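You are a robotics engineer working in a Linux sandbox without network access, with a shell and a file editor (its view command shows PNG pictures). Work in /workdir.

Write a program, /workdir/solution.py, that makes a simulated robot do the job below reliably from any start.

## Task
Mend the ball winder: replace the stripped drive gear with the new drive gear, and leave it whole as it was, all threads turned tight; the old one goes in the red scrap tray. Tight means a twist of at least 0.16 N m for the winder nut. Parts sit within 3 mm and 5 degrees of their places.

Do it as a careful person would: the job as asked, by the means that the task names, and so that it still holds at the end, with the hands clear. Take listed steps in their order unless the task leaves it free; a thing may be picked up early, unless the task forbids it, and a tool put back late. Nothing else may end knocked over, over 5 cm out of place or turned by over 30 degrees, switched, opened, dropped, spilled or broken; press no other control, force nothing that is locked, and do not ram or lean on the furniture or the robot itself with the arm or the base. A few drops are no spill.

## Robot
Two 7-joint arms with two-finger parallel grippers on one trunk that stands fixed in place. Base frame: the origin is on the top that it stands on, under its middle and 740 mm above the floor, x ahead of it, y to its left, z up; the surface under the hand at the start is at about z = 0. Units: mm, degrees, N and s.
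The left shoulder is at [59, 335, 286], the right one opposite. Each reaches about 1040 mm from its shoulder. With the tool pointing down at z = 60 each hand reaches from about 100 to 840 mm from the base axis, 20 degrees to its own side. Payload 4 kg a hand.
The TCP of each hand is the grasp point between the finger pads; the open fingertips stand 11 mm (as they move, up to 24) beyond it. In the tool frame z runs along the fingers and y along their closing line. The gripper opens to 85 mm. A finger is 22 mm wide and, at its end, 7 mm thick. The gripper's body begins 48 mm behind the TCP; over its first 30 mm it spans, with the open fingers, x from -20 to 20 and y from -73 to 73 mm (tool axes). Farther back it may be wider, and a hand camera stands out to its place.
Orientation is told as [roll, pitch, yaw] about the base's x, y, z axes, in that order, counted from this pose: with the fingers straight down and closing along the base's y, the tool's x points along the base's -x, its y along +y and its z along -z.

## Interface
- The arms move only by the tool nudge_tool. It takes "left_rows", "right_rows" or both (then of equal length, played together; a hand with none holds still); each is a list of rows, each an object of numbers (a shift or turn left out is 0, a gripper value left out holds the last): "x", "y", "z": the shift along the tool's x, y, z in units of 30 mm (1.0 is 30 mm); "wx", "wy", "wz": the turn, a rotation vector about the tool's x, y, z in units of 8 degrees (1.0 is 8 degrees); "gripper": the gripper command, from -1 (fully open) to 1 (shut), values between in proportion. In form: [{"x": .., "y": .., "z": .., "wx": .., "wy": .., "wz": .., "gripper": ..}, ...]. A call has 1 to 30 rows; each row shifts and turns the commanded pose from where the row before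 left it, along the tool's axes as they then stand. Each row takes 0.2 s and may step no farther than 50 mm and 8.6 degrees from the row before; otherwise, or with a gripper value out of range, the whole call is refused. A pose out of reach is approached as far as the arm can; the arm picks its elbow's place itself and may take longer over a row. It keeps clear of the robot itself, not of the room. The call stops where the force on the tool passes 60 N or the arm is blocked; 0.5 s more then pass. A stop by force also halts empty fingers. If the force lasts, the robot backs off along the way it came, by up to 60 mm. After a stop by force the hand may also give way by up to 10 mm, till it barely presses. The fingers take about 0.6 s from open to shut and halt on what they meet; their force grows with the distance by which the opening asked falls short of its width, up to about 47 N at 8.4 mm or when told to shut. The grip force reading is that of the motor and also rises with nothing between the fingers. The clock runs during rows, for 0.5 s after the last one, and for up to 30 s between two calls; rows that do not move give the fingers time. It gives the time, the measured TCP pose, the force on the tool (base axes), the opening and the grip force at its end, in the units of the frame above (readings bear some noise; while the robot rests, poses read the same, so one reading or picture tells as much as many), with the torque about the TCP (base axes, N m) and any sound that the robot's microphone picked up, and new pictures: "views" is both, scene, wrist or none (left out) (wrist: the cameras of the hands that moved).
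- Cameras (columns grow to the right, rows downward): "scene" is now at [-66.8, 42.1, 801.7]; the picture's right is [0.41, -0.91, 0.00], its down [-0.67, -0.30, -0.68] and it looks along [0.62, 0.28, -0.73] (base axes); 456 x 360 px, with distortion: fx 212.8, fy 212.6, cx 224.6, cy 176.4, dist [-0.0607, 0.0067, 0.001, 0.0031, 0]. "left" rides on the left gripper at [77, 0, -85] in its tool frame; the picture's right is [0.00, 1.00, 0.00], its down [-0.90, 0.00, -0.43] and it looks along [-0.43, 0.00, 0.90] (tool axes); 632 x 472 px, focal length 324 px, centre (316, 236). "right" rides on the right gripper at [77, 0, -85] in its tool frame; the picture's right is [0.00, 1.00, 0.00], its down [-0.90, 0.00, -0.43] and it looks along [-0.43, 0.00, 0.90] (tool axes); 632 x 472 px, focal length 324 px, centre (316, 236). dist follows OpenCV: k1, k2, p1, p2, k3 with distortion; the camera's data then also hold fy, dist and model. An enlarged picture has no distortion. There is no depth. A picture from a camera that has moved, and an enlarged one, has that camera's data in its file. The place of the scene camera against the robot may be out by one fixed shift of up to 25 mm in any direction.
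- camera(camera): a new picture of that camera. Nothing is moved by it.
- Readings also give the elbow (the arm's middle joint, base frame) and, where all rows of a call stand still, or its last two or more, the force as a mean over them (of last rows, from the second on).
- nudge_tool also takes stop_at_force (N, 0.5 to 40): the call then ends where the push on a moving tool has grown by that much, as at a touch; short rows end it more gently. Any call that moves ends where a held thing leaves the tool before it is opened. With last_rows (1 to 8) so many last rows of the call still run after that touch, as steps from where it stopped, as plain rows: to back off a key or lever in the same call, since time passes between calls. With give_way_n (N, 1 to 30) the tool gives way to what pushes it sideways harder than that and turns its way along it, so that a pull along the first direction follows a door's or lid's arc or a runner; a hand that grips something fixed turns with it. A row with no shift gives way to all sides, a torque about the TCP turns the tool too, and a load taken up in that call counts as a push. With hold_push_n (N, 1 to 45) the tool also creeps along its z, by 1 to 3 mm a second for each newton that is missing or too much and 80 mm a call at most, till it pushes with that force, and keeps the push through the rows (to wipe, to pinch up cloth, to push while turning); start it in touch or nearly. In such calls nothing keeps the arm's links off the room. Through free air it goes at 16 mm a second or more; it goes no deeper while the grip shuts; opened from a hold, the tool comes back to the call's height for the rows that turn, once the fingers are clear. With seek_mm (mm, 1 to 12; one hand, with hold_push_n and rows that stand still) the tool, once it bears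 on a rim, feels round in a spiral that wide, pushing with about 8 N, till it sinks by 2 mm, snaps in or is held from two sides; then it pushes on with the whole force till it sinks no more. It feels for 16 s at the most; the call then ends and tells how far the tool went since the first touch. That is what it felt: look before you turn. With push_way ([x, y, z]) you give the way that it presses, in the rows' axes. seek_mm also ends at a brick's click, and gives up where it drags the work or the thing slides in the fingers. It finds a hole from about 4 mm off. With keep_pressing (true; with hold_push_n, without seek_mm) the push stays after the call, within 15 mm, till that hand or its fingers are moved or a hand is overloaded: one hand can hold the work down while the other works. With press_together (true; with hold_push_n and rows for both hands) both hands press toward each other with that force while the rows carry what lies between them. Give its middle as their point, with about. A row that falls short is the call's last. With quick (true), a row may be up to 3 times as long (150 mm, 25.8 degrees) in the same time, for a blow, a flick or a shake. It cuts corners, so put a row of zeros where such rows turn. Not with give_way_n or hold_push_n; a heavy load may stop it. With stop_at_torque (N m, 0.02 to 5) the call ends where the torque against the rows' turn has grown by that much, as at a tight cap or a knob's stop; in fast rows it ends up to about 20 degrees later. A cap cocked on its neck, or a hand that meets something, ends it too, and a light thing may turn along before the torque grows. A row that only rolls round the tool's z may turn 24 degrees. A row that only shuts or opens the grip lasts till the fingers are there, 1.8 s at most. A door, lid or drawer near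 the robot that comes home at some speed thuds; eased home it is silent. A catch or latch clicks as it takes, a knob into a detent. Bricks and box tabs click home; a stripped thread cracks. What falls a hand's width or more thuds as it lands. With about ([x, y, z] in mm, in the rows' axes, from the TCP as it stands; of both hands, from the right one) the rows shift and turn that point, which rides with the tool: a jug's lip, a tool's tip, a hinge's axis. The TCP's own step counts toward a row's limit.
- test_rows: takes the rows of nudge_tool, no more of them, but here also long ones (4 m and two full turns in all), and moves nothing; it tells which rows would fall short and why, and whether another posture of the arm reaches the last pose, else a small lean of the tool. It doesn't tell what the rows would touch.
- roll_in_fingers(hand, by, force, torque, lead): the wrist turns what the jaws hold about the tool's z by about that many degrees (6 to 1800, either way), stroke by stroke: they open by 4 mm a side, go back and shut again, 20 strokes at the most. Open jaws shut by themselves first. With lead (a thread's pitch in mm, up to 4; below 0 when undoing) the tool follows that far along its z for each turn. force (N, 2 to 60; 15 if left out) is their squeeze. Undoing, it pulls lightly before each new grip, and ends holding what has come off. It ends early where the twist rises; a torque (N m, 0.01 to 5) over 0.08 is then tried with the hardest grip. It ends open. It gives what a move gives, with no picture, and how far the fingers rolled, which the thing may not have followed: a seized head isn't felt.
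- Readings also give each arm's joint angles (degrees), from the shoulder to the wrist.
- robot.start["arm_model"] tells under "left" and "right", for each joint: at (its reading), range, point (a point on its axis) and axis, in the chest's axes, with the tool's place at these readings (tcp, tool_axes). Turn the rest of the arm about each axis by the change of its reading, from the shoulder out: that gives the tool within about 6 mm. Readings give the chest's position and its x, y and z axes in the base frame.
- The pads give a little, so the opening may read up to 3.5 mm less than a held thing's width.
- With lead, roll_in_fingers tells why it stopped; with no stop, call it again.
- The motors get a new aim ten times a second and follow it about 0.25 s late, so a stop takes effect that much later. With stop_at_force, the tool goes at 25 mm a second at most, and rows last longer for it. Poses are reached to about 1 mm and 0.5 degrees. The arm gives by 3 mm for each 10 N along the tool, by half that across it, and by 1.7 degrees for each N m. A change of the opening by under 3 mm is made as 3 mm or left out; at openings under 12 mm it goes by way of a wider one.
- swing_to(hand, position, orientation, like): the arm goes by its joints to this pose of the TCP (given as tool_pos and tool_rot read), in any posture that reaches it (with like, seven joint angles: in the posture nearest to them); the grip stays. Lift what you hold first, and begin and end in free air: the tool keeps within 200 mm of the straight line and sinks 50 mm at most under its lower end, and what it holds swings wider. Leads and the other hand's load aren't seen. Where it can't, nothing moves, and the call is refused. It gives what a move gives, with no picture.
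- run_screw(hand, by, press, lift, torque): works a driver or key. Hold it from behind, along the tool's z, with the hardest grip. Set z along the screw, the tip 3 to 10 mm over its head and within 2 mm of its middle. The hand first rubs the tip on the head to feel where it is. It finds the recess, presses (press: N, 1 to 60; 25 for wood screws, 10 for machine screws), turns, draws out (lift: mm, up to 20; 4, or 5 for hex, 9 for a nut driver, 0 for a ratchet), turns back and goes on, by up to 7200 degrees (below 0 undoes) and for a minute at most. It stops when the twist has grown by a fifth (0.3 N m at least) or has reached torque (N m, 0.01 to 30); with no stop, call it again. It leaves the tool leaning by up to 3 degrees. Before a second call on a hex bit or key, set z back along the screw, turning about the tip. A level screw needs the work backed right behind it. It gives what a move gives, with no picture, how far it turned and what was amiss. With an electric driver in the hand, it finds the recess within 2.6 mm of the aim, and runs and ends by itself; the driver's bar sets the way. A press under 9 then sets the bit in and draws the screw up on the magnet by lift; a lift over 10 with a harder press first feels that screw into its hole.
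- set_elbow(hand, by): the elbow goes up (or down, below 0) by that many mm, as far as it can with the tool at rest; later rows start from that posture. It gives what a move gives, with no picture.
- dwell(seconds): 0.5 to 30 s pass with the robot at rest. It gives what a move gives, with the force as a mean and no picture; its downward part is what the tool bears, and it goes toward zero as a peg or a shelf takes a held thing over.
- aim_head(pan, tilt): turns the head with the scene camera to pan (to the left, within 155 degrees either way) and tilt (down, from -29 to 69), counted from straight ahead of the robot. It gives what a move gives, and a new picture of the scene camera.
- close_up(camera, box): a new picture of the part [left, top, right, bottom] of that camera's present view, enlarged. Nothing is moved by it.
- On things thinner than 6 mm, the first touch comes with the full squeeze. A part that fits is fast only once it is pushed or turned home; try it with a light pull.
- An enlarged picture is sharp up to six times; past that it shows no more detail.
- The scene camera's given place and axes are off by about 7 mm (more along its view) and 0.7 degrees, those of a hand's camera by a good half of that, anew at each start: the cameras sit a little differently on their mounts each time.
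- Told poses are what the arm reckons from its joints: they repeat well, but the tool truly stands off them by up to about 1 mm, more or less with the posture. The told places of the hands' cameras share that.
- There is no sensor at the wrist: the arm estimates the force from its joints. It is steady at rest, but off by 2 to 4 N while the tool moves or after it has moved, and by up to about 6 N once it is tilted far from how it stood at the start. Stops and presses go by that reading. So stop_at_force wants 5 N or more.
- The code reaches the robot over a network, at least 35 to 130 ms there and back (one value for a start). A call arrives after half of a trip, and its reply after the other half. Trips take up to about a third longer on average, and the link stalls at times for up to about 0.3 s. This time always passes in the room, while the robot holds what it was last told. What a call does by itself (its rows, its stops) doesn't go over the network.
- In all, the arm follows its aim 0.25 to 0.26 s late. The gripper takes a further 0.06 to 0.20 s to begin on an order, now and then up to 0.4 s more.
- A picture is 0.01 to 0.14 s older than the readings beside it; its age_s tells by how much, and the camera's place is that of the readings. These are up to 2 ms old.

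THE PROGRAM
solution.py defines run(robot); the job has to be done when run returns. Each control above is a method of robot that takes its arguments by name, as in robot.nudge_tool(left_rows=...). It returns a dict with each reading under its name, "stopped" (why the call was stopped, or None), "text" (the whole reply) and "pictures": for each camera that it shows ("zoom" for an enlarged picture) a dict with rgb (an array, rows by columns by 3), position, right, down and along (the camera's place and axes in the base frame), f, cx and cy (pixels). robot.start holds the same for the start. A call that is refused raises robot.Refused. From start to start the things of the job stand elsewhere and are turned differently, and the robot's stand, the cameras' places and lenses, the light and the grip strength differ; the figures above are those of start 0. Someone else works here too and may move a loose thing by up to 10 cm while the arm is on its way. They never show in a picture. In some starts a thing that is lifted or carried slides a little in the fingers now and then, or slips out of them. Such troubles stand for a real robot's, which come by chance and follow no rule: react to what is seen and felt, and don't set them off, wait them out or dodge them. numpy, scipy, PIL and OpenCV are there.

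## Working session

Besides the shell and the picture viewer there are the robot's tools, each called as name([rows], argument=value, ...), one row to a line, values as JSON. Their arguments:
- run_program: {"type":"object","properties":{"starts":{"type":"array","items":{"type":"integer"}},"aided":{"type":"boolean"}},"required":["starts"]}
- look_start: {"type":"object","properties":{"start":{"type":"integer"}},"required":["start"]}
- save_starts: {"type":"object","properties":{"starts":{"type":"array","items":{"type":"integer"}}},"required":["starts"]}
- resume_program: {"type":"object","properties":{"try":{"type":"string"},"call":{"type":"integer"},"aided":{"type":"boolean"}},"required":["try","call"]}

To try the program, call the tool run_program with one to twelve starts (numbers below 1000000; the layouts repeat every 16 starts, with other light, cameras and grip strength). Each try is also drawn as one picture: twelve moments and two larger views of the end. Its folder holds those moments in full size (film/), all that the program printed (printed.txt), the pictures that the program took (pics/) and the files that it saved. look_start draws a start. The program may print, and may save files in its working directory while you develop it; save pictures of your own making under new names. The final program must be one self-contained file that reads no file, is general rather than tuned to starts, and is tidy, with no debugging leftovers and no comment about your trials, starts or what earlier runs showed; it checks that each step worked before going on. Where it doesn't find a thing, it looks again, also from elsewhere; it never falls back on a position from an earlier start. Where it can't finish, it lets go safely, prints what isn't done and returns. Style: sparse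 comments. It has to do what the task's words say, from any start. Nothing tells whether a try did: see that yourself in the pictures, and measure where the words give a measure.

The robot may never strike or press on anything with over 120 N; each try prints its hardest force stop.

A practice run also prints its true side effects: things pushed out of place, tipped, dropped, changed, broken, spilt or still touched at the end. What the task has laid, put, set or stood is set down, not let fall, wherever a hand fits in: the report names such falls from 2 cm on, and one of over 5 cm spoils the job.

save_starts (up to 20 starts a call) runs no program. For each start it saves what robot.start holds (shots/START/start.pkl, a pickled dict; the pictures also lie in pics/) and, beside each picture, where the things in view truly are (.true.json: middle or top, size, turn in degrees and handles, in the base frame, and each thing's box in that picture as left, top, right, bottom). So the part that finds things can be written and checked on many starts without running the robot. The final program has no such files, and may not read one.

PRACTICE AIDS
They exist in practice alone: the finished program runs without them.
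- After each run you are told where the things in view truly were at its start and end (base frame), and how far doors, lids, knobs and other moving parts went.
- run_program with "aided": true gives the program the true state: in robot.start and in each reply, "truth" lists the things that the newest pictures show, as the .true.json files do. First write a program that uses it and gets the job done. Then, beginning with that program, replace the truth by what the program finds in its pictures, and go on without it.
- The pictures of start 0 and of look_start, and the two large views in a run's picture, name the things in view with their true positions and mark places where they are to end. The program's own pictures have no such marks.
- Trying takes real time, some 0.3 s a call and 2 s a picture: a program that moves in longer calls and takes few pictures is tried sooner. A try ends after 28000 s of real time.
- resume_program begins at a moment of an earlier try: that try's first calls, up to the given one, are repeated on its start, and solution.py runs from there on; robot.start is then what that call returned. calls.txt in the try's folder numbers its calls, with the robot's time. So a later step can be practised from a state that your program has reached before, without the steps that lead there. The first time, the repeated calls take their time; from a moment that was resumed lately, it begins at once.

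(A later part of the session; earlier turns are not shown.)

```bash
cd /workdir && cat src/e_bench.py
```

```text
# ---------------------------------------------------------------- what lies where

BOARD = np.array([[-400.0, -95.0], [400.0, 230.0]])
GRID_MIDDLE, GRID_SPAN, CELL = np.array([0.0, 80.0, 0.0]), np.array([600.0, 400.0, 0.0]), 4.0
CONVINCING, CERTAIN = 0.36, 0.55
LEANS = [side * lean for lean in (12, 25, 35, 42, 50, 58, 66, 75, 90, 105, 122, 130, 145, 160) for side in (1, -1)] + [0, 180]
ROUND, FLATS = range(0, 360, 15), (0, 180)

# Where pads can take a part: at x, between two heights, across this width, from these sides.
Site = namedtuple('Site', 'x low high width spins')


class Hold:
    """A tool pose in a part's frame, with the point that lies midway between the pads."""

    def __init__(self, site, spin, lean, cost):
        rot, angle = hand_turn(spin + 180, lean), np.radians(min(abs(lean), 180 - abs(lean)))
        beyond = min(6.0, 11 * np.tan(angle))
        inset = 11 * np.sin(angle) + beyond * np.cos(angle)
        self.point = np.array([site.x, 0, site.low + inset if abs(lean) <= 90 else site.high - inset])
        self.T = pose(self.point + (beyond - fingertip(site.width)) * rot[:, 2], rot)
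        self.width, self.opening, self.cost = site.width, min(85, int(site.width + 16)), cost


class Part:
    """A thing on the bench. Seat, entry, clear and park are given in the frame of the winder's base.

    entry is the height of the foot where the close fit begins, clear where it is free of all pins. period is its
    symmetry about the vertical, lean the best slant of the hand, tumble the largest tilt that a fall may leave it at.
    """

    def __init__(self, name, shape, seat=None, entry=0, clear=0, park=None, sites=(), period=360, lean=0, tumble=0):
        self.name, self.shape, self.entry, self.clear, self.park = name, shape, entry, clear, park
        self.sites, self.period, self.tumble = sites, period, tumble
        self.seat = None if seat is None else pose(seat)
        self.round = bool(sites) and sites[0].spins is ROUND
        self.holds = [Hold(site, spin, slant, abs(slant - lean) / 8 + 6 * k + (3 if spin and not self.round else 0))
                      for k, site in enumerate(sites) for spin in site.spins for slant in LEANS]
        self.mounted = False
        self.T = None

    def points(self, count=400):
        return self.shape.skin[::max(1, len(self.shape.skin) // count), :3]

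    def middle(self):
        return carry(self.T, self.shape.middle())


def joined(parts, frame=np.eye(4)):
    shape = Shape()
    for part in parts:
        shape.join(part.shape, inv(frame) @ part.T)
    return shape


class Bench:
    def __init__(self, arm):
        self.arm, self.light, self.correction = arm, Light(), np.eye(4)
        gear = dict(seat=(GEAR_X, 0, 20), entry=81, clear=85, park=(230, 130), period=90, tumble=66,
                    sites=[Site(0, 12.5, 32, 24, ROUND)])
        self.old = Part('stripped drive gear', gear_shape(YELLOW), **gear)
        self.new = Part('new drive gear', gear_shape(WHITE), lean=35, **gear)
        self.bridge = Part('bridge', bridge_shape(), (0, 0, 40), entry=54, clear=85, park=(-245, 150), tumble=36,
                           sites=[Site(x, 2, 10, 42, FLATS) for x in (0, 30, -55)])
        self.crank = Part('crank', crank_shape(), (GEAR_X, 0, 54), entry=66, clear=81, park=(-20, 190), tumble=180,
                          sites=[Site(-15, 2, 10, 30, FLATS), Site(-22, 2, 10, 76, (90, 270))])
        self.nut = Part('nut', nut_shape(), (GEAR_X, 0, 67), entry=81, clear=81, park=(-35, 120), period=90, tumble=180,
                        sites=[Site(0, 3, 12, 27.5, ROUND)])
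        self.bobbin = Part('bobbin', bobbin_shape(), (PINION_X, 0, 54), entry=85, clear=85, park=(100, 150), period=90,
                           lean=25, tumble=180, sites=[Site(0, 38, 55, 37, ROUND)])
        self.base = Part('base', base_shape(), (0, 0, 0))
        self.pinion = Part('pinion', pinion_shape(), (PINION_X, 0, 20), period=90)
        self.tray = Part('scrap tray', tray_shape(), park=(-290, 0), period=90)
        self.parts = [self.base, self.pinion, self.old, self.bridge, self.crank, self.nut, self.bobbin, self.new, self.tray]
        self.drivers = {self.crank: self.new, self.bobbin: self.pinion}
        self.square = square_shape(WHITE)
        self.home = None
        self.held, self.grip = None, None

    def others(self, *left_out):
        return [p for p in self.parts if p.T is not None and p not in left_out]

    def blockers(self, *left_out):
        return np.concatenate([NO_SOLIDS] + [p.shape.solids @ inv(p.T) for p in self.others(*left_out)])

    def surfaces(self, *left_out):
        return np.concatenate([carry(p.T, p.shape.skin[:, :3]) for p in self.others(*left_out)])

    def on_board(self, points, margin=0.0):
        flat = carry(inv(self.home), points)[..., :2]
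        return np.all((flat > BOARD[0] + margin) & (flat < BOARD[1] - margin), axis=-1)

    def floor(self, points):
        """The height of the mat, of its rim, and of the clutter behind it."""
        behind = BOARD[0, 1] - carry(inv(self.home), points)[..., 1]
        return self.home[2, 3] + np.select([behind > 110, behind > 45, ~self.on_board(points)], [280, 150, 11], 0)

    def heights(self, margin, *left_out):
        """A function that gives the height of whatever stands within `margin` of each point."""
        count = (2 * GRID_SPAN[:2] / CELL + 1).astype(int)

        def cells(points):
            index = ((carry(inv(self.home), points) - GRID_MIDDLE + GRID_SPAN)[..., :2] / CELL).round().astype(int)
            return tuple(np.moveaxis(np.clip(index, 0, count - 1), -1, 0))

        grid = self.floor(carry(self.home, lattice(GRID_MIDDLE, GRID_SPAN, CELL))).reshape(count)
        points = self.surfaces(*left_out)
        np.maximum.at(grid, cells(points), points[:, 2])
        grid = ndimage.maximum_filter(grid, 2 * int(round(margin / CELL)) + 1)
        return lambda points: grid[cells(points)]

    def grounded(self, tool, width):
        points = carry(tool, hand_points(width))
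        return np.any(points[:, 2] < self.floor(points) + 1)

    def touches(self, tool, width, points, margin=1.5):
        """Whether the hand at this pose would touch any of the points."""
        points = carry(inv(tool), points[np.linalg.norm(points - carry(tool, (0, 0, -100)), axis=1) < 200])
        for piece, planes in zip(hand_pieces(width), hand_solids(width)):
            close = points[np.all((points > piece.min(0) - margin) & (points < piece.max(0) + margin), axis=1)]
            if np.any((close @ planes[:, :3].T + planes[:, 3]).max(1) < margin):
                return True
        return False

    def flat(self, T, level=0.0):
        return upright((T[0, 3], T[1, 3], self.home[2, 3] + level), yaw_of(T))

    def laid(self, part, spot, rot):
        """The pose of a part that lies on the mat, turned like this, with its middle over a spot."""
        at = spot - rot @ part.shape.middle()
        return pose((at[0], at[1], self.home[2, 3] - (part.shape.skin[:, :3] @ rot[2]).min()), rot)

    def look(self, *details):
        """A picture from the hand, and an enlarged one round each (point, radius)."""
        arm = self.arm
        picture = arm.picture()
        camera, hand = arm.pose @ arm.mount @ self.correction, hand_solids(arm.width)[:-1] @ inv(arm.pose)
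        views = [View(picture, camera, hand)]
        for point, radius in details:
            pixel, depth = views[0].project(point)
            half = views[0].size / 2 / np.clip(depth * views[0].size[1] / (2 * radius * views[0].f), 1.2, 5)
            middle = np.clip(pixel, half, views[0].size - half)
            views.append(View(arm.picture(np.r_[middle - half, middle + half]), camera, hand))
        if self.held:
            self.held.T = arm.pose @ self.grip
        return views

    # ---- the winder

    def winder(self):
        members = [p for p in self.parts if p.mounted]
        return joined(members, self.base.T), members

    def put_winder(self, T):
        change = T @ inv(self.base.T)
        for p in self.parts:
            if p.mounted:
                p.T = change @ p.T

    def find_winder(self, view, around):
        for p in self.parts[:7]:
            p.T, p.mounted = p.seat, True
        shape, _ = self.winder()
        around = np.r_[around[:2], BOARD_HEIGHT + shape.middle()[2]]
        clues = Clues(view, self.light, (WOOD, YELLOW, BROWN, TEAL), Shape(), lambda points: True)
        guesses = sweep(shape, [clues], attitudes(8, 0, 360), 8, lattice(around, (150, 150, 0), 4), around, 3)
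        found = best_fit(shape, [T for _, T in guesses], [view], NO_SOLIDS, (12, 12, 15, 0.5, 0.5, 5), 14)
        self.put_winder(found.T)
        self.home = upright(found.T[:3, 3], yaw_of(found.T))
        return found.score > 0.3

    def calibrate(self, shots, reach):
        """Solve for the camera's mount and the winder's place from (view, told camera pose) shots."""
        shape, _ = self.winder()
        seen = []
        for view, told in shots:
            view.camera = told @ self.correction
            found = fit(shape, self.home, [view], NO_SOLIDS, (6, 6, 6, 0.7, 0.7, 0.7), reach)
            if found.score > 0.3:
                doubt = inv(found.information + 0.01 * np.eye(6)) + np.diag([0.35] * 3 + [0.07] * 3) ** 2
                seen.append((told, inv(view.camera) @ found.T, inv(np.linalg.cholesky(doubt))))

        def misfit(x):
            errors = [scale @ twist_of(inv(upright(x[6:9], x[9])) @ told @ twist(x[:6]) @ relative) for told, relative, scale in seen]
            return np.concatenate(errors + [x[:6] / [4, 4, 7, 0.45, 0.45, 0.45], [(x[8] - BOARD_HEIGHT) / 4]])

        x = least_squares(misfit, np.r_[twist_of(self.correction), self.home[:3, 3], yaw_of(self.home)], loss='soft_l1', f_scale=2).x
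        self.correction, self.home = twist(x[:6]), upright(x[6:9], x[9])
        self.put_winder(self.home)
        return len(seen)

    def sample_mat(self, views):
        points, tones = carry(self.home, lattice((0, 150, 0), (380, 60, 0), 10)), []
        for view in views:
            pixels = view.project(points)[0]
            tones.append(view.sample(view.tones, pixels)[view.holds(pixels) & (pixels[:, 1] < 0.55 * view.size[1])])
        self.light = Light(np.median(np.concatenate(tones), axis=0), 0.02)

    def track_winder(self, views):
        shape, members = self.winder()
        found = fit(shape, self.home, views, self.blockers(*members), (1.2, 1.2, 0.5, 0.08, 0.08, 0.3), 3.5, start=self.base.T)
        if found.score > CONVINCING and found.seen > 100:
            self.put_winder(found.T)

    # ---- single parts

    def match(self, part, starts, views, spread, reach):
        """The best edge fit from these poses, trying also the turns that the part's outline leaves open."""
        turns = {self.old: (0, -2, 2), self.new: (0, -2, 2), self.bobbin: (0, -22, 22, 45)}.get(part, (0,))
        if part is self.nut:
            spread = (*spread[:5], 0.05)
        starts = [T @ upright((0, 0, 0), turn) for T in starts for turn in turns]
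        return best_fit(part.shape, starts, views, self.blockers(part), spread, reach)

    def convinces(self, part, found, views):
        paint, share = paint_match(part.shape, found.T, views[0], self.blockers(part), self.light)
        return found.score > CONVINCING and found.seen > 25 and (paint > 0.3 or share < 0.15 or found.score > CERTAIN)

    def square_up(self, part, views):
        """The teeth tell a gear's turn only within a tooth; its square tells the rest."""
        others, scores = self.blockers(part), []
        turns = [part.T @ upright((0, 0, 0), 6 * k) for k in range(-7, 8)]
        for T in turns:
            solids = np.r_[others, part.shape.solids @ inv(T)]
            scores.append(agreement(self.square, T, views[-1], solids))
        scores[7] += 0.03
        part.T = turns[int(np.argmax(scores))]

    def on_mat(self, T):
        return tilt_of(T) < 3 and abs(T[2, 3] - self.home[2, 3]) < 2.5

    def measure(self, part, views, reach=4.0):
        """Refine the pose of a part that is about where it is believed to be; tells whether it is."""
        if part.mounted:
            self.track_winder(views)
            found = self.match(part, [part.T], views, (1.5, 1.5, 2, 1.5, 1.5, 3), reach)
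        elif self.on_mat(part.T):
            found = self.match(part, [self.flat(part.T)], views, (4, 4, 0.6, 0.15, 0.15, 4), reach)
        else:
            found = self.match(part, [part.T], views, (2, 2, 2, 2, 2, 4), reach)
        if not self.convinces(part, found, views):
            return False
        part.T = found.T
        if part is self.new and len(views) > 1:
            self.square_up(part, views)
        return True

    def gap(self, part, T):
        """How far a part at T is from resting on something; below zero it is sunk into it."""
        points = carry(T, part.points(1500))
        gaps = [(points @ planes[:, :3].T + planes[:, 3]).max(1).min() for planes in self.blockers(part)]
        return min(points[:, 2].min() - self.home[2, 3], *gaps)

    def guesses(self, part, views, places, around, tilts):
        """Scored poses that suit the unexplained colours and edges, for each of these limits on the tilt."""
        paints, known = set(part.shape.paint) - {-1}, joined(self.others(part))
        clues = [Clues(view, self.light, list(paints), known, partial(self.on_board, margin=-12)) for view in views]
        step = np.clip(1700 / part.shape.size().max(), 9, 24)
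        return [guess for tilt in tilts for guess in sweep(part.shape, clues, attitudes(step, tilt, 1 if part.round else part.period),
                                                           step, places, around, 6 if tilt else 3)]

    def board_places(self, view, height, span):
        """Places all over the board about this height, and the one in the middle of the view."""
        places = carry(self.home, lattice((*BOARD.mean(0), height), (*np.ptp(BOARD, axis=0) / 2, span), 4 if span == 0 else 6))
        return places, view.ground(view.size[None] * [0.5, 0.4], self.home[2, 3] + height)[0]

    def search(self, part, views):
        """Look for a part standing upright anywhere on the mat."""
        for score, T in self.guesses(part, views[:1], *self.board_places(views[0], part.shape.middle()[2], 0), [0]):
            if score > 0.1:
                found = self.match(part, [self.flat(T)], views, (6, 6, 1, 0.2, 0.2, 10), 9)
                found = self.match(part, [self.flat(found.T)], views, (3, 3, 0.8, 0.2, 0.2, 3), 3)
                if found.score > 0.45 and self.convinces(part, found, views) and self.gap(part, found.T) > -3:
                    part.T, part.mounted = found.T, False
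                    return True
        return False

    def lead(self, part, view):
        """The likeliest place in a view of a part that may lie in any way, if there is one."""
        score, T = self.guesses(part, [view], *self.board_places(view, 30, 24), [part.tumble])[0]
        return carry(T, part.shape.middle()) if score > 0.2 else None

    def locate(self, part, views, spot):
        """Find a part that lies in any way near a spot, from views of several sides."""
        size, others = part.shape.size().max(), self.blockers(part)
        around = np.r_[spot[:2], self.home[2, 3] + 35]
        places = lattice(around + 20 * UP, (60 + size / 4, 60 + size / 4, 55), 2.5 + size / 80)
        rated = []
        for score, T in self.guesses(part, views, places, around, {0, part.tumble}):
            middle = pose(part.shape.middle())
            for spread, reach in (((5, 5, 5, 10, 10, 10), 3 + size / 25), ((3, 3, 3, 4, 4, 4), 3)):
                T = self.match(part, [T], views, spread, reach).T
            singly = [fit(part.shape, T, [view], others, (0.7,) * 6, 1.5, T @ middle) for view in views]
            edges = sum(found.score * found.seen for found in singly) / (sum(found.seen for found in singly) + 20)
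            rated.append((edges + 0.15 * (min(score, 1) - 0.5) - 0.07 * np.clip(abs(self.gap(part, T)) - 1.5, 0, 5), T))
        rating, T = max(rated, key=lambda item: item[0])
        if rating < 0.3:
            return False
        part.T = T
        part.mounted = part.seat is not None and tilt_of(T) < 8 and np.linalg.norm((T - self.base.T @ part.seat)[:2, 3]) < 3 \
            and (self.base.T @ part.seat)[2, 3] - 3 < T[2, 3] < self.base.T[2, 3] + part.entry - 2
        return True

    def track_held(self, views):
        """Measure how the held part sits in the fingers; tells whether it was recognised."""
        part, tool = self.held, self.arm.pose
        pads = tool @ pose((0, 0, fingertip(self.arm.width) - 8))
        others, before = self.blockers(part), part.T
        loose = (2.5, 0.5, 2.5, 0.5, 3, 2 if part.round and part is not self.nut else 0.5)
        found = fit(part.shape, before, views, others, loose, 3.5, pads)
        if found.score < 0.5 or not near(found.T, before, 1.5, 1.0):
            slides = [pads @ twist(np.array([0, 0, 0, 0, turn, 0.0])) @ inv(pads) @ shifted(before, -UP * drop)
                      for turn in (0, -5, 5, -11, 11, -18, 18) for drop in (0, 5)]
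            wide = (5, 0.5, 5, 0.7, 10, loose[5])
            found = max([found] + [fit(part.shape, before, views, others, wide, 5, pads, T) for T in slides], key=lambda f: f.score)
        if found.score < 0.3:
            return False
        # One camera judges depth poorly: a small change along its line of sight is not believed.
        sight = unit(pads[:3, 3] - views[0].camera[:3, 3])
        depth = sight @ (carry(found.T @ inv(before), pads[:3, 3]) - pads[:3, 3])
        part.T = shifted(found.T, -sight * np.clip(0.8 * depth, -1, 1))
        if part is self.new and len(views) > 1:
            self.square_up(part, views)
        self.grip = inv(tool) @ part.T
        return True

    def mat_is_free(self, part, T, view):
        """Whether the mat shows bare all round the place where a part is to lie."""
        skin = carry(inv(self.home) @ T, part.points()) * [1, 1, 0]
        points = carry(self.home, lattice((skin.min(0) + skin.max(0)) / 2, np.ptp(skin, axis=0) / 2 + (12, 12, 0), 5))
        pixels = view.project(points)[0]
        seen = view.holds(pixels) & self.on_board(points, 4)
        seen &= ~hidden(points, view.camera[:3, 3], np.r_[view.hand, self.blockers()], -2)
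        if seen.sum() < 10:
            return True
        tones = view.sample(view.tones, pixels[seen])
        return np.mean(np.max([self.light.agree(tones, p) for p in PAINTS if p != MAT], axis=0) > 0.7) < 0.08
```

```bash
cd /workdir && cat src/f_job.py; cat dbg.py dev.py build.sh
```

```text
# ---------------------------------------------------------------- the job

NUT_LOOSE = 6.4
NUT_PITCH = 1.0
NUT_TORQUE = 0.3


class Job:
    def __init__(self, robot):
        self.robot, self.arm = robot, Arm(robot)
        self.bench = Bench(self.arm)

    # ---- getting about

    def cargo(self):
        points, b = hand_points(self.arm.width), self.bench
        return np.r_[points, carry(b.grip, b.held.points())] if b.held else points

    def clearance(self):
        """A function that tells by how much a tool pose is too low for safe travel."""
        heights, cargo = self.bench.heights(8, self.bench.held), self.cargo()

        def lack(T):
            points = carry(T, cargo)
            return (heights(points) + 6 - points[:, 2]).max()
        return lack

    def travel(self, goal):
        """Go to a pose, or to the first safe one above it, by the lowest short way over the parts."""
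        arm, lack, start = self.arm, self.clearance(), self.arm.pose
        goal = shifted(goal, UP * max(0.0, lack(goal)))
        direct = arm.line(start, goal, 10, 5)
        s = np.arange(1, len(direct) + 1) / len(direct)
        side = np.cross(goal[:3, 3] - start[:3, 3], UP)
        best = None
        for bow in (0, -0.15, 0.15, -0.3, 0.3):
            path = [shifted(T, side * bow * np.sin(np.pi * t)) for T, t in zip(direct, s)]
            need = np.array([lack(T) for T in path])
            for first in np.unique(np.linspace(max(0.0, min(lack(start), need[0])), max(0.0, need.max()), 9)):
                last = max(0.0, ((need - first * (1 - s)) / s).max())
                way = [shifted(T, UP * (first + (last - first) * t)) for T, t in zip(path, s)]
                cost = first + last + 1.5 * abs(bow) ** 1.5 * np.linalg.norm(side) + 20 * max(0.0, 8 - min(map(arm.slack, way)))
                if best is None or cost < best[0]:
                    best = cost, first, last, way
        _, first, last, way = best
        step = 25 if self.bench.held else 40
        poses = arm.line(start, shifted(start, UP * first), step) + [shifted(start, UP * first)] if first > 1 else []
        for T, following in zip(way, way[1:]):
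            if not near(poses[-1] if poses else start, following, step, 8.3):
                poses.append(T)
        poses += way[-1:]
        if last > 1:
            poses += way[-1:] + arm.line(way[-1], goal, step)
        if not arm.follow(poses) or not near(arm.pose, goal, 8, 4):
            raise Hindered('the hand did not get to its place')

    def watch(self, point, distance, yaw=None, lean=15):
        pose_ = self.arm.gaze(point, distance, self.arm.azimuth(point) - 180 if yaw is None else yaw, lean)
        if pose_ is None:
            return None
        self.travel(pose_)
        return self.bench.look()

    # ---- finding things

    def bobbin_spots(self):
        """Places of teal patches of the bobbin's size, from the first pictures and then from a look round."""
        def pictures():
            yield from (self.robot.start['pictures'][name] for name in ('left', 'scene', 'right'))
            for pan in (30, -20, 80):
                yield self.robot.aim_head(pan=pan, tilt=45)['pictures']['scene']

        for picture in pictures():
            view = View(picture, camera_pose(picture))
            _, _, stats, middles = cv2.connectedComponentsWithStats((self.bench.light.agree(view.tones, TEAL) > 0.8).astype(np.uint8))
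            spots = view.ground(middles[1:], 100.0)
            areas = stats[1:, cv2.CC_STAT_AREA] * (view.project(spots)[1] / view.f) ** 2
            yield from (spots[k] for k in np.argsort(np.abs(np.log(areas / 3500)))[:2] if 700 < areas[k] < 12000)

    def survey(self):
        arm, b = self.arm, self.bench
        arm.jaws(85)
        for spot in self.bobbin_spots():
            above = arm.gaze(spot - UP * 50, 400, arm.azimuth(spot) - 180, 20)
            if above is not None and arm.follow(arm.line(arm.pose, above) + [above]):
                views = b.look()
                if b.find_winder(views[0], spot):
                    break
        else:
            raise Unfinished('the winder was not found')
        shots = [(views[0], views[0].camera, b.blockers(*b.parts))]
        b.calibrate(shots, 5)
        b.sample_mat(views)
        for turn, lean in ((90, -25), (270, 35), (180, 20)):
            views = self.watch(carry(b.home, (0, 0, 45)), 280, yaw_of(b.home) - turn, lean)
            if views:
                shots.append((views[0], views[0].camera @ inv(b.correction), b.blockers(*b.parts)))
                b.calibrate(shots, 10)
        if b.calibrate(shots, 3) < 3:
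            raise Unfinished('the winder could not be measured')
        b.sample_mat([shot[0] for shot in shots])
        self.note_turns(b.look())
        self.find(b.tray)
        self.find(b.new)

    def note_turns(self, views):
        """Record how the crank and the bobbin are turned, so that they go back the same way."""
        b = self.bench
        b.track_winder(views)
        for part, driven in ((b.crank, (b.old, b.new, b.nut)), (b.bobbin, (b.pinion,))):
            starts = [part.T @ upright((0, 0, 0), yaw) for yaw in range(0, part.period, 10)]
            found = b.match(part, starts, views, (0.4, 0.4, 0.5, 1, 1, 8), 5)
            if not b.convinces(part, found, views):
                raise Unfinished(f'the {part.name} is not on the winder')
            for p in (part, *driven):
                p.seat = upright(p.seat[:3, 3], wrap(yaw_of(inv(b.base.T) @ found.T), part.period))
                if p.mounted:
                    p.T = b.base.T @ p.seat

    def find(self, part):
        """Look for a part where it was last, then all over the board."""
        b = self.bench
        spots = [] if part.T is None else [(carry(part.T, (part.hold, 0, 0)), 260, 0)]
        along = sorted((-230, 0, 230), key=lambda x: abs(x - part.park[0]))
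        spots += [(carry(b.home, (x, 70, 0)), 380, turn) for turn in (0, 60) for x in along]
        for point, distance, turn in spots:
            views = self.watch(point, distance, self.arm.azimuth(point) - 180 + turn)
            if views and ((part.T is not None and b.measure(part, views, 7)) or b.search(part, views)):
                return
        raise Unfinished(f'the {part.name} was not found')

    # ---- taking and putting

    def grasps(self, part, goal):
        """Ways to hold a part, as (tool pose in its frame, goal turned to suit), the most comfortable first."""
        arm, ways = self.arm, []
        for spin in range(0, 360, 180 if part.flats else 15):
            for lean in (0, 12, -12, 25, -25, 35, 42, 50, 58):
                rot, angle = hand_turn(spin + 180, lean), np.radians(abs(lean))
                beyond = min(6.0, 11 * np.tan(angle))
                axis = np.array([part.hold, 0, part.floor + 11 * np.sin(angle) + beyond * np.cos(angle)])
                hold = pose(axis + (beyond - fingertip(part.width)) * rot[:, 2], rot)
                for turn in range(0, 360, part.period):
                    end = goal @ upright((0, 0, 0), turn)
                    tools = [part.T @ hold, end @ hold]
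                    slack = min(arm.slack(shifted(T, UP * 75)) for T in tools)
                    if slack > 10 and all(map(arm.reaches, tools)):
                        cost = abs(lean - part.lean) / 8 + sum(abs(arm.roll(T)) for T in tools) / 50 + max(0, 40 - slack) / 10
                        ways.append((cost + (3 if part.flats and spin else 0), hold, end))
        return [way[1:] for way in sorted(ways, key=lambda way: way[0])]

    def plan(self, part, goals):
        b, opening = self.bench, int(part.width + 16)
        for goal in islice(goals(part), 12):
            for hold, end in self.grasps(part, goal)[:80]:
                if not any(b.touches(shifted(T @ hold, UP * up), opening, part) for T in (part.T, end) for up in (0, 25)):
                    return hold, end
        raise Unfinished(f'there is no way to take the {part.name}')

    def approach(self, part, goals):
        """Hover over a part and measure it until the grasp is settled."""
        arm, b = self.arm, self.bench
        hold, end = self.plan(part, goals)
        for _ in range(6):
            self.travel(shifted(part.T @ hold, UP * 40))
            believed = part.T
            views = b.look(*self.details(part))
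            if not (b.measure(part, views) or b.search(part, views)):
                self.find(part)
            elif near(part.T, believed, 6, 2.5):
                return hold, end
            hold, end = self.plan(part, goals)
        raise Hindered(f'the {part.name} keeps moving')

    def details(self, part):
        b = self.bench
        close = {b.new: (40, 30), b.nut: (8, 32), b.bobbin: (70, 32), b.crank: (10, 40)}
        return [(carry(part.T, UP * close[part][0]), close[part][1])] if part in close else []

    def pick(self, part, goals):
        arm, b = self.arm, self.bench
        arm.jaws(part.width + 16)
        hold, end = self.approach(part, goals)
        tool = part.T @ hold
        if not arm.sink(tool, (6, 0)):
            raise Hindered(f'the fingers met something on the way to the {part.name}')
        arm.jaws(0)
        if not -4.5 < arm.reply['left_grip_width'] - part.width < 2.5:
            raise Hindered(f'the {part.name} is not between the fingers')
        grip = inv(arm.pose) @ part.T
        b.held, b.grip, arm.holding = part, shifted(grip, (0, -carry(grip, (part.hold, 0, part.floor))[1], 0)), True
        rise = b.base.T[2, 3] + part.clear + 7 - part.T[2, 3] if part.mounted else 12
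        was_mounted, part.mounted = part.mounted, False
        if not arm.rise(rise, 5, stop_at_force=16):
            part.mounted = was_mounted
            arm.move(tool, 5)
            self.release()
            raise Hindered(f'the {part.name} does not come free')
        return end

    def release(self):
        arm, b = self.arm, self.bench
        if b.held:
            b.held.T = arm.pose @ b.grip
        b.held = None
        arm.jaws(min(85, arm.width + 16))
        arm.rise(20, 10)
        arm.follow(arm.line(arm.pose, top := shifted(arm.pose, UP * 22), 11) + [top])

    def hover(self, part, goal, height):
        self.travel(shifted(goal, UP * height) @ inv(self.bench.grip))

    def lower(self, goal, gentle_from, force=11):
        """Sink till the held part is just past `goal`, slowly from that height on; gives what is still missing."""
        arm, b = self.arm, self.bench
        tool = goal @ inv(b.grip)
        slow, start = shifted(tool, UP * min(gentle_from, arm.pose[2, 3] - tool[2, 3])), arm.pose
        poses = arm.line(start, slow, 3.5) if start[2, 3] > slow[2, 3] + 0.5 else []
        if not arm.follow(poses + arm.line(slow, shifted(tool, -UP), 1.4), stop_at_force=force):
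            gap = arm.pose[2, 3] - tool[2, 3]
            arm.rise(1.0)
            return gap
        return arm.pose[2, 3] - tool[2, 3]

    def free_places(self, part):
        """Places on the mat with room for a part, the nearest to its usual one first."""
        b = self.bench
        heights, points = b.heights(20, part), part.points(200)
        spots = np.mgrid[-380:381:15, 90:216:10].reshape(2, -1).T
        tried = []
        for x, y in sorted(spots, key=lambda spot: np.linalg.norm(spot - part.park)):
            T = b.home @ pose((x, y, 0))
            at = carry(T, points)
            if not any(near(T, other, 25, 1) for other in tried) and b.on_board(at, 3).all() and heights(at).max() < T[2, 3] + 1:
                tried.append(T)
                yield T

    def park(self, part, goal):
        b = self.bench
        for _ in range(5):
            self.hover(part, goal, 14)
            views = b.look()
            known = b.track_held(views)
            if b.mat_is_free(part, goal, views[0]):
                self.arm.align(goal @ inv(b.grip))
                if self.lower(goal, 4 if known else 14) < (3 if known else 14):
                    self.release()
                    part.T = b.flat(part.T)
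                    return
            self.arm.rise(60)
            views = b.look()
            for other in b.others(part):
                if not other.mounted and not b.measure(other, views):
                    b.search(other, views)
            turn = b.home[:3, :3].T @ goal[:3, :3]
            goal = next((T @ pose(rot=turn) for T in self.free_places(part) if not near(T @ pose(rot=turn), goal, 30, 1)
                         and self.arm.reaches(T @ pose(rot=turn) @ inv(b.grip))), goal)
        raise Unfinished(f'there is no room to lay the {part.name} down')

    def tray_floor(self, part):
        return [self.bench.flat(self.bench.tray.T, 4)]

    def discard(self, part, goal):
        b = self.bench
        for _ in range(4):
            self.hover(part, goal, 26)
            views = b.look()
            b.track_held(views)
            seen = b.measure(b.tray, views, 6)
            if not seen:
                self.find(b.tray)
            before, goal = goal, pose(self.tray_floor(part)[0][:3, 3], goal[:3, :3])
            if seen and near(before, goal, 10, 1):
                self.arm.align(goal @ inv(b.grip))
                if self.lower(goal, 4) < 3:
                    self.release()
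                    part.T = b.flat(part.T, 4)
                    return
                self.arm.rise(25)
        raise Hindered('the old gear does not go into the tray')

    def seat_of(self, part):
        b = self.bench
        if part is b.nut:
            return [shifted(b.base.T @ part.seat, UP * NUT_LOOSE)]
        driver = {b.crank: b.new, b.bobbin: b.pinion}.get(part)
        off = 0.0 if driver is None else wrap(yaw_of(driver.T) - yaw_of(b.base.T @ part.seat), 90)
        return [b.base.T @ part.seat @ upright((0, 0, 0), off)]

    def install(self, part, goal):
        arm, b = self.arm, self.bench
        turn = upright((0, 0, 0), 90 * round(yaw_of(inv(self.seat_of(part)[0]) @ goal) / 90))
        entry = part.entry - (goal[2, 3] - b.base.T[2, 3])
        self.hover(part, goal, entry + part.clear - part.entry + 10)
        misses = iter([(0, 0), (1, 0), (-1, 0), (0, 1), (0, -1), (1.5, 1.5), (-1.5, -1.5), (1.5, -1.5), (-1.5, 1.5)])
        nudge = np.zeros(3)
        for _ in range(16):
            before = self.seat_of(part)[0] @ turn @ inv(b.grip)
            part.T = arm.pose @ b.grip
            views = b.look(*self.details(part))
            if not b.track_held(views):
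                raise Hindered(f'the {part.name} sits askew in the fingers')
            b.track_winder(views)
            if part is b.new:
                turn = upright((0, 0, 0), 90 * round(yaw_of(inv(self.seat_of(part)[0]) @ part.T) / 90))
            goal = shifted(self.seat_of(part)[0] @ turn, nudge)
            tool = goal @ inv(b.grip)
            if b.touches(tool, int(part.width) + 10, part, margin=0.5) or not arm.reaches(tool):
                raise Hindered(f'the {part.name} has shifted too far in the fingers')
            height = max(part.T[2, 3] - goal[2, 3], entry + 3)
< truncated lines 312-329 >
...oes not go onto the winder')

    def seated(self, part):
        b = self.bench
        seat = self.seat_of(part)[0]
        turn = abs(wrap(yaw_of(part.T) - yaw_of(seat), part.period))
        loose = part is b.nut
        return np.linalg.norm(part.T[:3, 3] - seat[:3, 3]) < 2.2 and tilt_of(part.T) < (8 if loose else 3.8) and (loose or turn < 4)

    def parked(self, part):
        return not part.mounted and tilt_of(part.T) < 3 and abs(part.T[2, 3] - self.bench.home[2, 3]) < 2.5

    def in_tray(self, part):
        x, y, z = (inv(self.bench.tray.T) @ part.T)[:3, 3]
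        return max(abs(x), abs(y)) < 16 and z < 7 and tilt_of(part.T) < 4

    def bring(self, part, goals, deliver, arrived):
        """Move a part until it is seen where it belongs."""
        b = self.bench
        for _ in range(7):
            try:
                deliver(part, self.pick(part, goals))
                if not b.measure(part, b.look(*self.details(part))):
                    self.find(part)
                if arrived(part):
                    return
            except (Slipped, Hindered) as trouble:
                print(f'{part.name}: {str(trouble) or "it slipped out"}; trying again')
                self.recover(part)
        raise Unfinished(f'the {part.name} could not be moved to its place')

    def recover(self, part):
        """Get the hand empty and clear, and find the part again."""
        arm, b = self.arm, self.bench
        try:
            if arm.holding:
                arm.rise(max(5.0, b.base.T[2, 3] + part.clear + 7 - (arm.pose @ b.grip)[2, 3]), 5, stop_at_force=16)
                now = arm.pose @ b.grip
                self.park(part, pose(next(self.free_places(part))[:3, 3], b.flat(now)[:3, :3]))
                return
        except Slipped:
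            pass
        fell = b.held is not None
        self.release()
        if fell:
            part.T = b.flat(part.T)
        self.find(part)

    # ---- the nut

    def over_nut(self):
        """Measure the nut from above; gives its height over the seat and the tool pose that turns it."""
        arm, b = self.arm, self.bench
        rot = hand_turn(yaw_of(b.crank.T) + 180)
        hold = pose(b.nut.T[:3, 3] + UP * (b.nut.floor + fingertip(b.nut.width)), rot)
        self.travel(shifted(hold, UP * 36))
        views = b.look(*self.details(b.nut))
        b.track_winder(views)
        seat = b.base.T @ b.nut.seat
        found = b.match(b.nut, [shifted(seat, UP * up) for up in (0, 3, NUT_LOOSE)], views, (0.3, 0.3, 4, 0.7, 0.7, 1), 3)
        if not b.convinces(b.nut, found, views):
            raise Hindered('the nut is not on its stud')
        b.nut.T = found.T
        return found.T[2, 3] - seat[2, 3], pose((*seat[:2, 3], found.T[2, 3] + b.nut.floor + fingertip(b.nut.width)), rot)

    def spin_nut(self, tool, strokes):
        """Turn the nut by strokes of a third of a turn; a negative number undoes it."""
        arm, b = self.arm, self.bench
        way = float(np.sign(strokes))
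        arm.jaws(b.nut.width + 9)
        if not arm.sink(tool, (6, 0)):
            raise Hindered('the fingers met something on the way to the nut')
        rows = [{'wz': -2.5 * way}] * 3
        for k in range(abs(strokes)):
            rows += [jaw_command(0 if way < 0 and k == 0 else b.nut.width - 6)]
            rows += [{'wz': 3 * way, 'z': way * NUT_PITCH / 450}] * 5 + [jaw_command(b.nut.width + 9)] + [{'wz': -3 * way}] * 5
        if not arm.send(rows[:-5] + rows[:3]):
            raise Hindered('the hand was stopped while turning the nut')
        arm.rise(30, 10)

    def undo_nut(self):
        for attempt in range(6):
            try:
                height, tool = self.over_nut()
                if attempt and height > NUT_LOOSE - 0.8:
                    return
                self.spin_nut(tool, -int(np.ceil((NUT_LOOSE - max(height, 0)) * 3 / NUT_PITCH + 2.5)))
            except Hindered as trouble:
                print(f'nut: {trouble}; trying again')
                self.arm.jaws(44)
                self.arm.rise(30, 10)
        raise Unfinished('the nut does not come undone')

    def tighten_nut(self):
        arm, b = self.arm, self.bench
        tight = False
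        for _ in range(7):
            height, tool = self.over_nut()
            if tight and height < 1.2:
                return
            if height > 1.2:
                self.spin_nut(tool, int((height - 0.3) * 3 / NUT_PITCH))
                continue
            arm.jaws(b.nut.width + 9)
            if arm.sink(tool, (6, 0)):
                for _ in range(4):
                    reply = arm.take(self.robot.roll_in_fingers(hand='left', by=540, force=15, lead=NUT_PITCH, torque=NUT_TORQUE))
                    tight = 'torque asked for' in (reply['stopped'] or '') and abs(reply['fingers rolled']) < 25
                    if tight:
                        break
            arm.rise(30, 10)
        raise Unfinished('the nut could not be tightened')

    # ---- all of it

    def take_off(self, part):
        if part is self.bench.nut:
            self.undo_nut()
        self.bring(part, self.free_places, self.park, self.parked)

    def put_on(self, part):
        self.bring(part, self.seat_of, self.install, self.seated)
        if part is self.bench.nut:
            self.tighten_nut()

    def steps(self):
        b = self.bench
        stack = [b.bridge, b.crank, b.nut, b.bobbin]
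        return ([('find the winder, the tray and the new gear', self.survey)]
                + [(f'take off the {p.name}', partial(self.take_off, p)) for p in stack[::-1]]
                + [('put the stripped gear in the tray', partial(self.bring, b.old, self.tray_floor, self.discard, self.in_tray))]
                + [(f'fit the {p.name}', partial(self.put_on, p)) for p in [b.new] + stack])

    def withdraw(self):
        """Set down whatever is held and take the hand clear."""
        arm, b = self.arm, self.bench
        if arm.holding:
            arm.rise(b.home[2, 3] - 5 - (arm.pose @ b.grip)[2, 3], 2.5, stop_at_force=10)
            self.release()
        elif arm.width < 44:
            arm.jaws(44)
        if arm.pose[2, 3] < 230:
            arm.rise(230 - arm.pose[2, 3])


def run(robot):
    job = Job(robot)
    steps = job.steps()
    try:
        while steps:
            steps[0][1]()
            steps.pop(0)
        print('The winder is mended.')
    except (Unfinished, Hindered, Slipped, robot.Refused) as trouble:
        print(f'Stopped: {str(trouble) or "a part slipped out"}. Not done: {"; ".join(name for name, _ in steps)}.')
    try:
        job.withdraw()
    except Slipped:
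        job.withdraw()

# ======== debug hooks
import pickle as _pk, time as _tm, traceback as _tb, os as _os
np.set_printoptions(precision=2,suppress=True,linewidth=220)
_S=dict(n=0,job=None,views=None,t0=_tm.process_time())
def _W(T):
    b=_S['job'].bench
    return twist_of(inv(b.home)@T) if b.home is not None else twist_of(T)
def _log(*a): print('%6.1f'%_S['job'].arm.reply['time'],*a,flush=True)
def _flush():
    if _S['views'] is None: return
    views,n,tool,width=_S['views']; _S['views']=None; b=_S['job'].bench; ims=[]
    sol=np.concatenate([hand_solids(width)[:-1]@inv(tool)]+[p.shape.solids@inv(p.T) for p in b.others()])
    cols=[(0,255,0),(255,0,255),(0,0,255),(255,255,0),(255,0,0),(255,128,0),(0,128,255),(0,0,255),(255,255,255)]
    for v in views:
        im=v.rgb.astype(np.uint8)[:,:,::-1].copy()
        for c,p in zip(cols,b.parts):
            if p.T is None: continue
            for q in outline(p.shape,p.T,v,sol,6)[1]: cv2.circle(im,(int(q[0]*8),int(q[1]*8)),4,c,-1,cv2.LINE_AA,3)
        cv2.putText(im,'L%d'%n,(3,14),0,.5,(0,255,255)); ims.append(im)
    cv2.imwrite('L%03d.jpg'%n,np.hstack(ims))
def _wrap(cls,name,after=None,before=None):
    f=getattr(cls,name)
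    def g(self,*a,**k):
        if before: before(self,*a,**k)
        r=f(self,*a,**k)
        if after: after(self,r,*a,**k)
        return r
    setattr(cls,name,g)
_wrap(Job,'__init__',after=lambda s,r,*a:_S.update(job=s))
def _look(s,views,*a):
    _S['n']+=1; _S['views']=(views,_S['n'],s.arm.pose,s.arm.width)
    _pk.dump(dict(views=[dict(rgb=v.rgb.astype(np.uint8),f=v.f,cx=v.centre[0]+.5,cy=v.centre[1]+.5,camera=v.camera) for v in views],reply={k:v for k,v in s.arm.reply.items() if k!='pictures'},
        parts={p.name:(p.T,p.mounted,p.seat) for p in s.parts},home=s.home,correction=s.correction,light=(s.light.mat,s.light.doubt),held=s.held and s.held.name,grip=s.grip),open('L%03d.pkl'%_S['n'],'wb'))
    _log('LOOK L%d'%_S['n'],_W(s.arm.pose)[:3],'roll %.0f'%s.arm.roll(s.arm.pose),'slack %.0f'%s.arm.slack(s.arm.pose),'cpu %.1f'%(_tm.process_time()-_S['t0']))
_wrap(Bench,'look',after=_look,before=lambda s,*a:_flush())
_wrap(Arm,'send',before=lambda s,*a,**k:_flush())
def _take(s,reply):
    if reply.get('stopped') or 'short' in reply['text'] or reply.get('sound'):
        print('%6.1f'%reply['time'],'   STOP',str(reply['stopped'])[:90],reply.get('sound',''),'F',reply['left_ft_force'],'g',reply['left_grip_width'],reply.get('fingers rolled',''),[l for l in reply['text'].split('\n') if 'short' in l])
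_wrap(Arm,'take',before=_take)
def _truth(p):
    t=_S['job'].arm.reply.get('truth'); t=t['things'] if isinstance(t,dict) else t
    for x in t or []:
        if x['name'].endswith(p.name) and 'centre' in x and p.T is not None:
            sk=p.shape.skin[:,:3]; c=carry(p.T,(sk.min(0)+sk.max(0))/2)
            return 'ERR %s yaw %.1f tilt %s'%(_S['job'].bench.home[:3,:3].T@(c-x['centre']),wrap(yaw_of(p.T)+180-x['yaw'],p.period),x['tilt'])
    return ''
def _conv(s,r,part,found,views):
    _log('   conv',part.name,r,'score %.2f seen %.0f'%(found.score,found.seen),'paint %.2f share %.2f'%paint_match(part.shape,found.T,views[0],s.blockers(part),s.light),_W(found.T))
_wrap(Bench,'convinces',after=_conv)
_wrap(Bench,'measure',after=lambda s,r,p,*a,**k:_log('   measure',p.name,r,_W(p.T),_truth(p)))
_wrap(Bench,'search',after=lambda s,r,p,*a:_log('   search',p.name,r,_truth(p)))
_fit=fit
def fit(*a,**k):
    r=_fit(*a,**k); _S['best']=max(_S.get('best',0),r.score); _S['last']=r; return r
_wrap(Bench,'track_winder',after=lambda s,r,*a:_log('   winder',r,'%.2f %.0f'%(_S['last'].score,_S['last'].seen),_W(s.base.T)))
_wrap(Bench,'track_held',before=lambda s,*a:_S.update(g=s.grip,best=0),after=lambda s,r,*a:_log('   held',s.held.name,r,'%.2f'%_S['best'],'change',twist_of(s.grip@inv(_S['g']))[3:],(s.grip-_S['g'])[:3,3],_truth(s.held)))
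_wrap(Bench,'calibrate',after=lambda s,r,*a:_log('   calibrate',r,twist_of(s.correction),twist_of(s.home)))
_wrap(Bench,'find_winder',before=lambda s,*a:_S.update(best=0),after=lambda s,r,*a:_log('   find_winder',r,'%.2f'%_S['best']))
_wrap(Bench,'sample_mat',after=lambda s,r,*a:_log('   mat',s.light.mat))
_wrap(Bench,'mat_is_free',after=lambda s,r,*a:r or _log('   mat NOT free'))
_ag=agreement
def agreement(*a):
    r=_ag(*a); _S.setdefault('ag',[]).append(r); return r
_wrap(Bench,'square_up',before=lambda s,*a:_S.update(ag=[]),after=lambda s,r,*a:_log('   square',(np.array(_S['ag'])*100).astype(int)))
_wrap(Job,'plan',after=lambda s,r,p,*a:_log('   plan',p.name,'lean %.0f'%(180-tilt_of(r[0])),'rolls %.0f %.0f'%(s.arm.roll(p.T@r[0]),s.arm.roll(r[1]@r[0])),'end',_W(r[1])))
_wrap(Job,'lower',after=lambda s,r,*a,**k:_log('   lower gap %.1f'%r,'F',s.arm.reply['left_ft_force'],'lateral',(inv(a[0])@s.arm.pose@s.bench.grip)[:2,3]))
_wrap(Job,'over_nut',after=lambda s,r:_log('   nut height %.2f'%r[0]))
for _n in ('pick','park','install','discard','recover','find','take_off','put_on'):
    _wrap(Job,_n,before=lambda s,p,*a,_n=_n:_log(_n.upper(),p.name))
_wrap(Job,'spin_nut',before=lambda s,t,n:_log('SPIN',n))
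_wrap(Job,'release',before=lambda s:_log('   release width',s.arm.reply['left_grip_width']))
def _moved(s,r,goal,step=35.0,**k):
    if k: e=twist_of(inv(goal)@s.pose); _log('      moved',r,'to z %.1f'%_W(goal)[2],'err',s.pose[:3,3]-goal[:3,3],'%.2f'%np.linalg.norm(e[3:]),'F',s.reply['left_ft_force'])
_wrap(Arm,'move',after=_moved)
_run=run
def run(robot):
    try: _run(robot)
    except Exception: _tb.print_exc(file=__import__('sys').stdout)
    _flush()
import sys, pickle, json, glob, os, time
for f in sorted(glob.glob('/workdir/src/[a-z]_*.py')): exec(compile(open(f).read(),f,'exec'))
np.set_printoptions(precision=2,suppress=True,linewidth=200)
WT=upright((693.0,452.55,11),45)
def Wp(u,v,z,yaw=0): return WT@upright((u,v,z-11),yaw)
def inW(T):
    t=inv(WT)@T; return np.r_[t[:3,3]+[0,0,11],turn_of(t[:3,:3])]
def cam_of(pc): return pose(pc['position'],np.c_[pc['right'],pc['down'],pc['along']])
def load(f,X=np.eye(4)):
    pc=pickle.load(open('/workdir/runs/'+f.replace('/','_start0/')+'.pkl','rb'))
    v=View(pc,cam_of(pc)@X); v.tool=pose(pc['tool_p'],pc['tool_R']); v.width=pc.get('width',85.3); v.truth=pc.get('truth'); v.name=f
    return v
def draw(view,items,solids=np.zeros((0,18,4)),k=2,box=None):
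    im=view.rgb.astype(np.uint8)[:,:,::-1]
    x0,y0,x1,y1=box or (0,0,*view.size)
    im=cv2.resize(im[y0:y1,x0:x1],None,fx=k,fy=k,interpolation=cv2.INTER_CUBIC)
    allsol=np.concatenate([solids]+[s.solids@inv(T) for s,T in items])
    cols=[(0,255,0),(255,0,255),(0,255,255),(255,255,0),(0,0,255),(255,128,0),(128,255,128),(255,255,255)]
    for i,(s,T) in enumerate(items):
        if not len(s.edges): continue
        _,px,_,_=outline(s,T,view,allsol,pitch=max(1.5,5/k))
        for p in px:
            q=((p-[x0,y0]+.5)*k-.5)
            cv2.circle(im,(int(round(q[0]*8)),int(round(q[1]*8))),5,cols[i%8],-1,cv2.LINE_AA,3)
    cv2.putText(im,getattr(view,'name',''),(3,12),0,.45,(0,255,255))
    return im
def sheet(ims,cols,out='/tmp/m.png'):
    h=max(i.shape[0] for i in ims); w=max(i.shape[1] for i in ims)
    M=np.zeros((h*((len(ims)+cols-1)//cols),w*cols,3),np.uint8)
    for k,i in enumerate(ims): M[k//cols*h:k//cols*h+i.shape[0],k%cols*w:k%cols*w+i.shape[1]]=i
    cv2.imwrite(out,M)
NONE=np.zeros((0,18,4))

class FakeRobot:
    def __init__(s,start=0): s.start=pickle.load(open('/workdir/shots/%d/start.pkl'%start,'rb'))
def restore(run,n,start=0):
    d=pickle.load(open(glob.glob('/workdir/runs/%03d_*/L%03d.pkl'%(run,n))[0] if isinstance(run,int) else '/workdir/runs/%s/L%03d.pkl'%(run,n),'rb'))
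    j=Job(FakeRobot(start)); b=j.bench; j.arm.take(d['reply'])
    for p in b.parts: p.T,p.mounted,p.seat=d['parts'][p.name]
    b.home,b.correction,b.light=d['home'],d['correction'],Light(*d['light'])
    b.held=next((p for p in b.parts if p.name==d['held']),None); b.grip=d['grip']
    for p in b.parts:
        if p.T is not None: p.T=twist(twist_of(p.T))
    if b.grip is not None: b.grip=twist(twist_of(b.grip))
    views=[View(v,v['camera']) for v in d['views']]
    j.W=lambda T:twist_of(inv(b.home)@T)
    return j,b,views
#!/bin/bash
cd /workdir; cat src/[a-z]_*.py > solution.py
for a in "$@"; do cat $a.py >> solution.py; done
python3 -m py_compile solution.py && wc -l solution.py
```

```bash
cd /workdir && sed -n 285,335p src/f_job.py; cat sub.py; ls runs | tail -20
```

```text
        if part is b.nut:
            return [shifted(b.base.T @ part.seat, UP * NUT_LOOSE)]
        driver = {b.crank: b.new, b.bobbin: b.pinion}.get(part)
        off = 0.0 if driver is None else wrap(yaw_of(driver.T) - yaw_of(b.base.T @ part.seat), 90)
        return [b.base.T @ part.seat @ upright((0, 0, 0), off)]

    def install(self, part, goal):
        arm, b = self.arm, self.bench
        turn = upright((0, 0, 0), 90 * round(yaw_of(inv(self.seat_of(part)[0]) @ goal) / 90))
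        entry = part.entry - (goal[2, 3] - b.base.T[2, 3])
        self.hover(part, goal, entry + part.clear - part.entry + 10)
        misses = iter([(0, 0), (1, 0), (-1, 0), (0, 1), (0, -1), (1.5, 1.5), (-1.5, -1.5), (1.5, -1.5), (-1.5, 1.5)])
        nudge = np.zeros(3)
        for _ in range(16):
            before = self.seat_of(part)[0] @ turn @ inv(b.grip)
            part.T = arm.pose @ b.grip
            views = b.look(*self.details(part))
            if not b.track_held(views):
                raise Hindered(f'the {part.name} sits askew in the fingers')
            b.track_winder(views)
            if part is b.new:
                turn = upright((0, 0, 0), 90 * round(yaw_of(inv(self.seat_of(part)[0]) @ part.T) / 90))
            goal = shifted(self.seat_of(part)[0] @ turn, nudge)
            tool = goal @ inv(b.grip)
            if b.touches(tool, int(part.width) + 10, part, margin=0.5) or not arm.reaches(tool):
                raise Hindered(f'the {part.name} has shifted too far in the fingers')
            height = max(part.T[2, 3] - goal[2, 3], entry + 3)
            if not near(tool, before, 3, 2):
                arm.move(shifted(tool, UP * (height + 4)), 10, stop_at_force=12)
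                self.hover(part, goal, height)
                continue
            if arm.sink(tool, (entry + 5.5, entry + 2), 4):
                gap = self.lower(shifted(goal, UP * (entry - 4)), 10) + entry - 4
                if gap < entry - 3:
                    gap = self.lower(goal, 3, 14)
                if gap < 1.6:
                    self.release()
                    part.T, part.mounted = goal, True
                    return
            arm.rise(max(5.0, tool[2, 3] + entry + 10 - arm.pose[2, 3]), 4)
            miss = next(misses, None)
            if miss is None:
                break
            nudge = b.base.T[:3, :3] @ np.r_[miss, 0]
        raise Hindered(f'the {part.name} does not go onto the winder')

    def seated(self, part):
        b = self.bench
        seat = self.seat_of(part)[0]
        turn = abs(wrap(yaw_of(part.T) - yaw_of(seat), part.period))
        loose = part is b.nut
def sub(f,a,b):
    f='/workdir/src/'+f if '/' not in f else f
    s=open(f).read(); assert s.count(a)==1,(f,s.count(a),a); open(f,'w').write(s.replace(a,b))
003_start0
004_start0
005_start0
006_start0
007_start0
008_start0
009_start0
010_start0
011_start0
012_start0
013_start0
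014_start0
015_start0
016_start0
017_start0
018_start0
019_start0
019_start5
020_start0
020_start5
```

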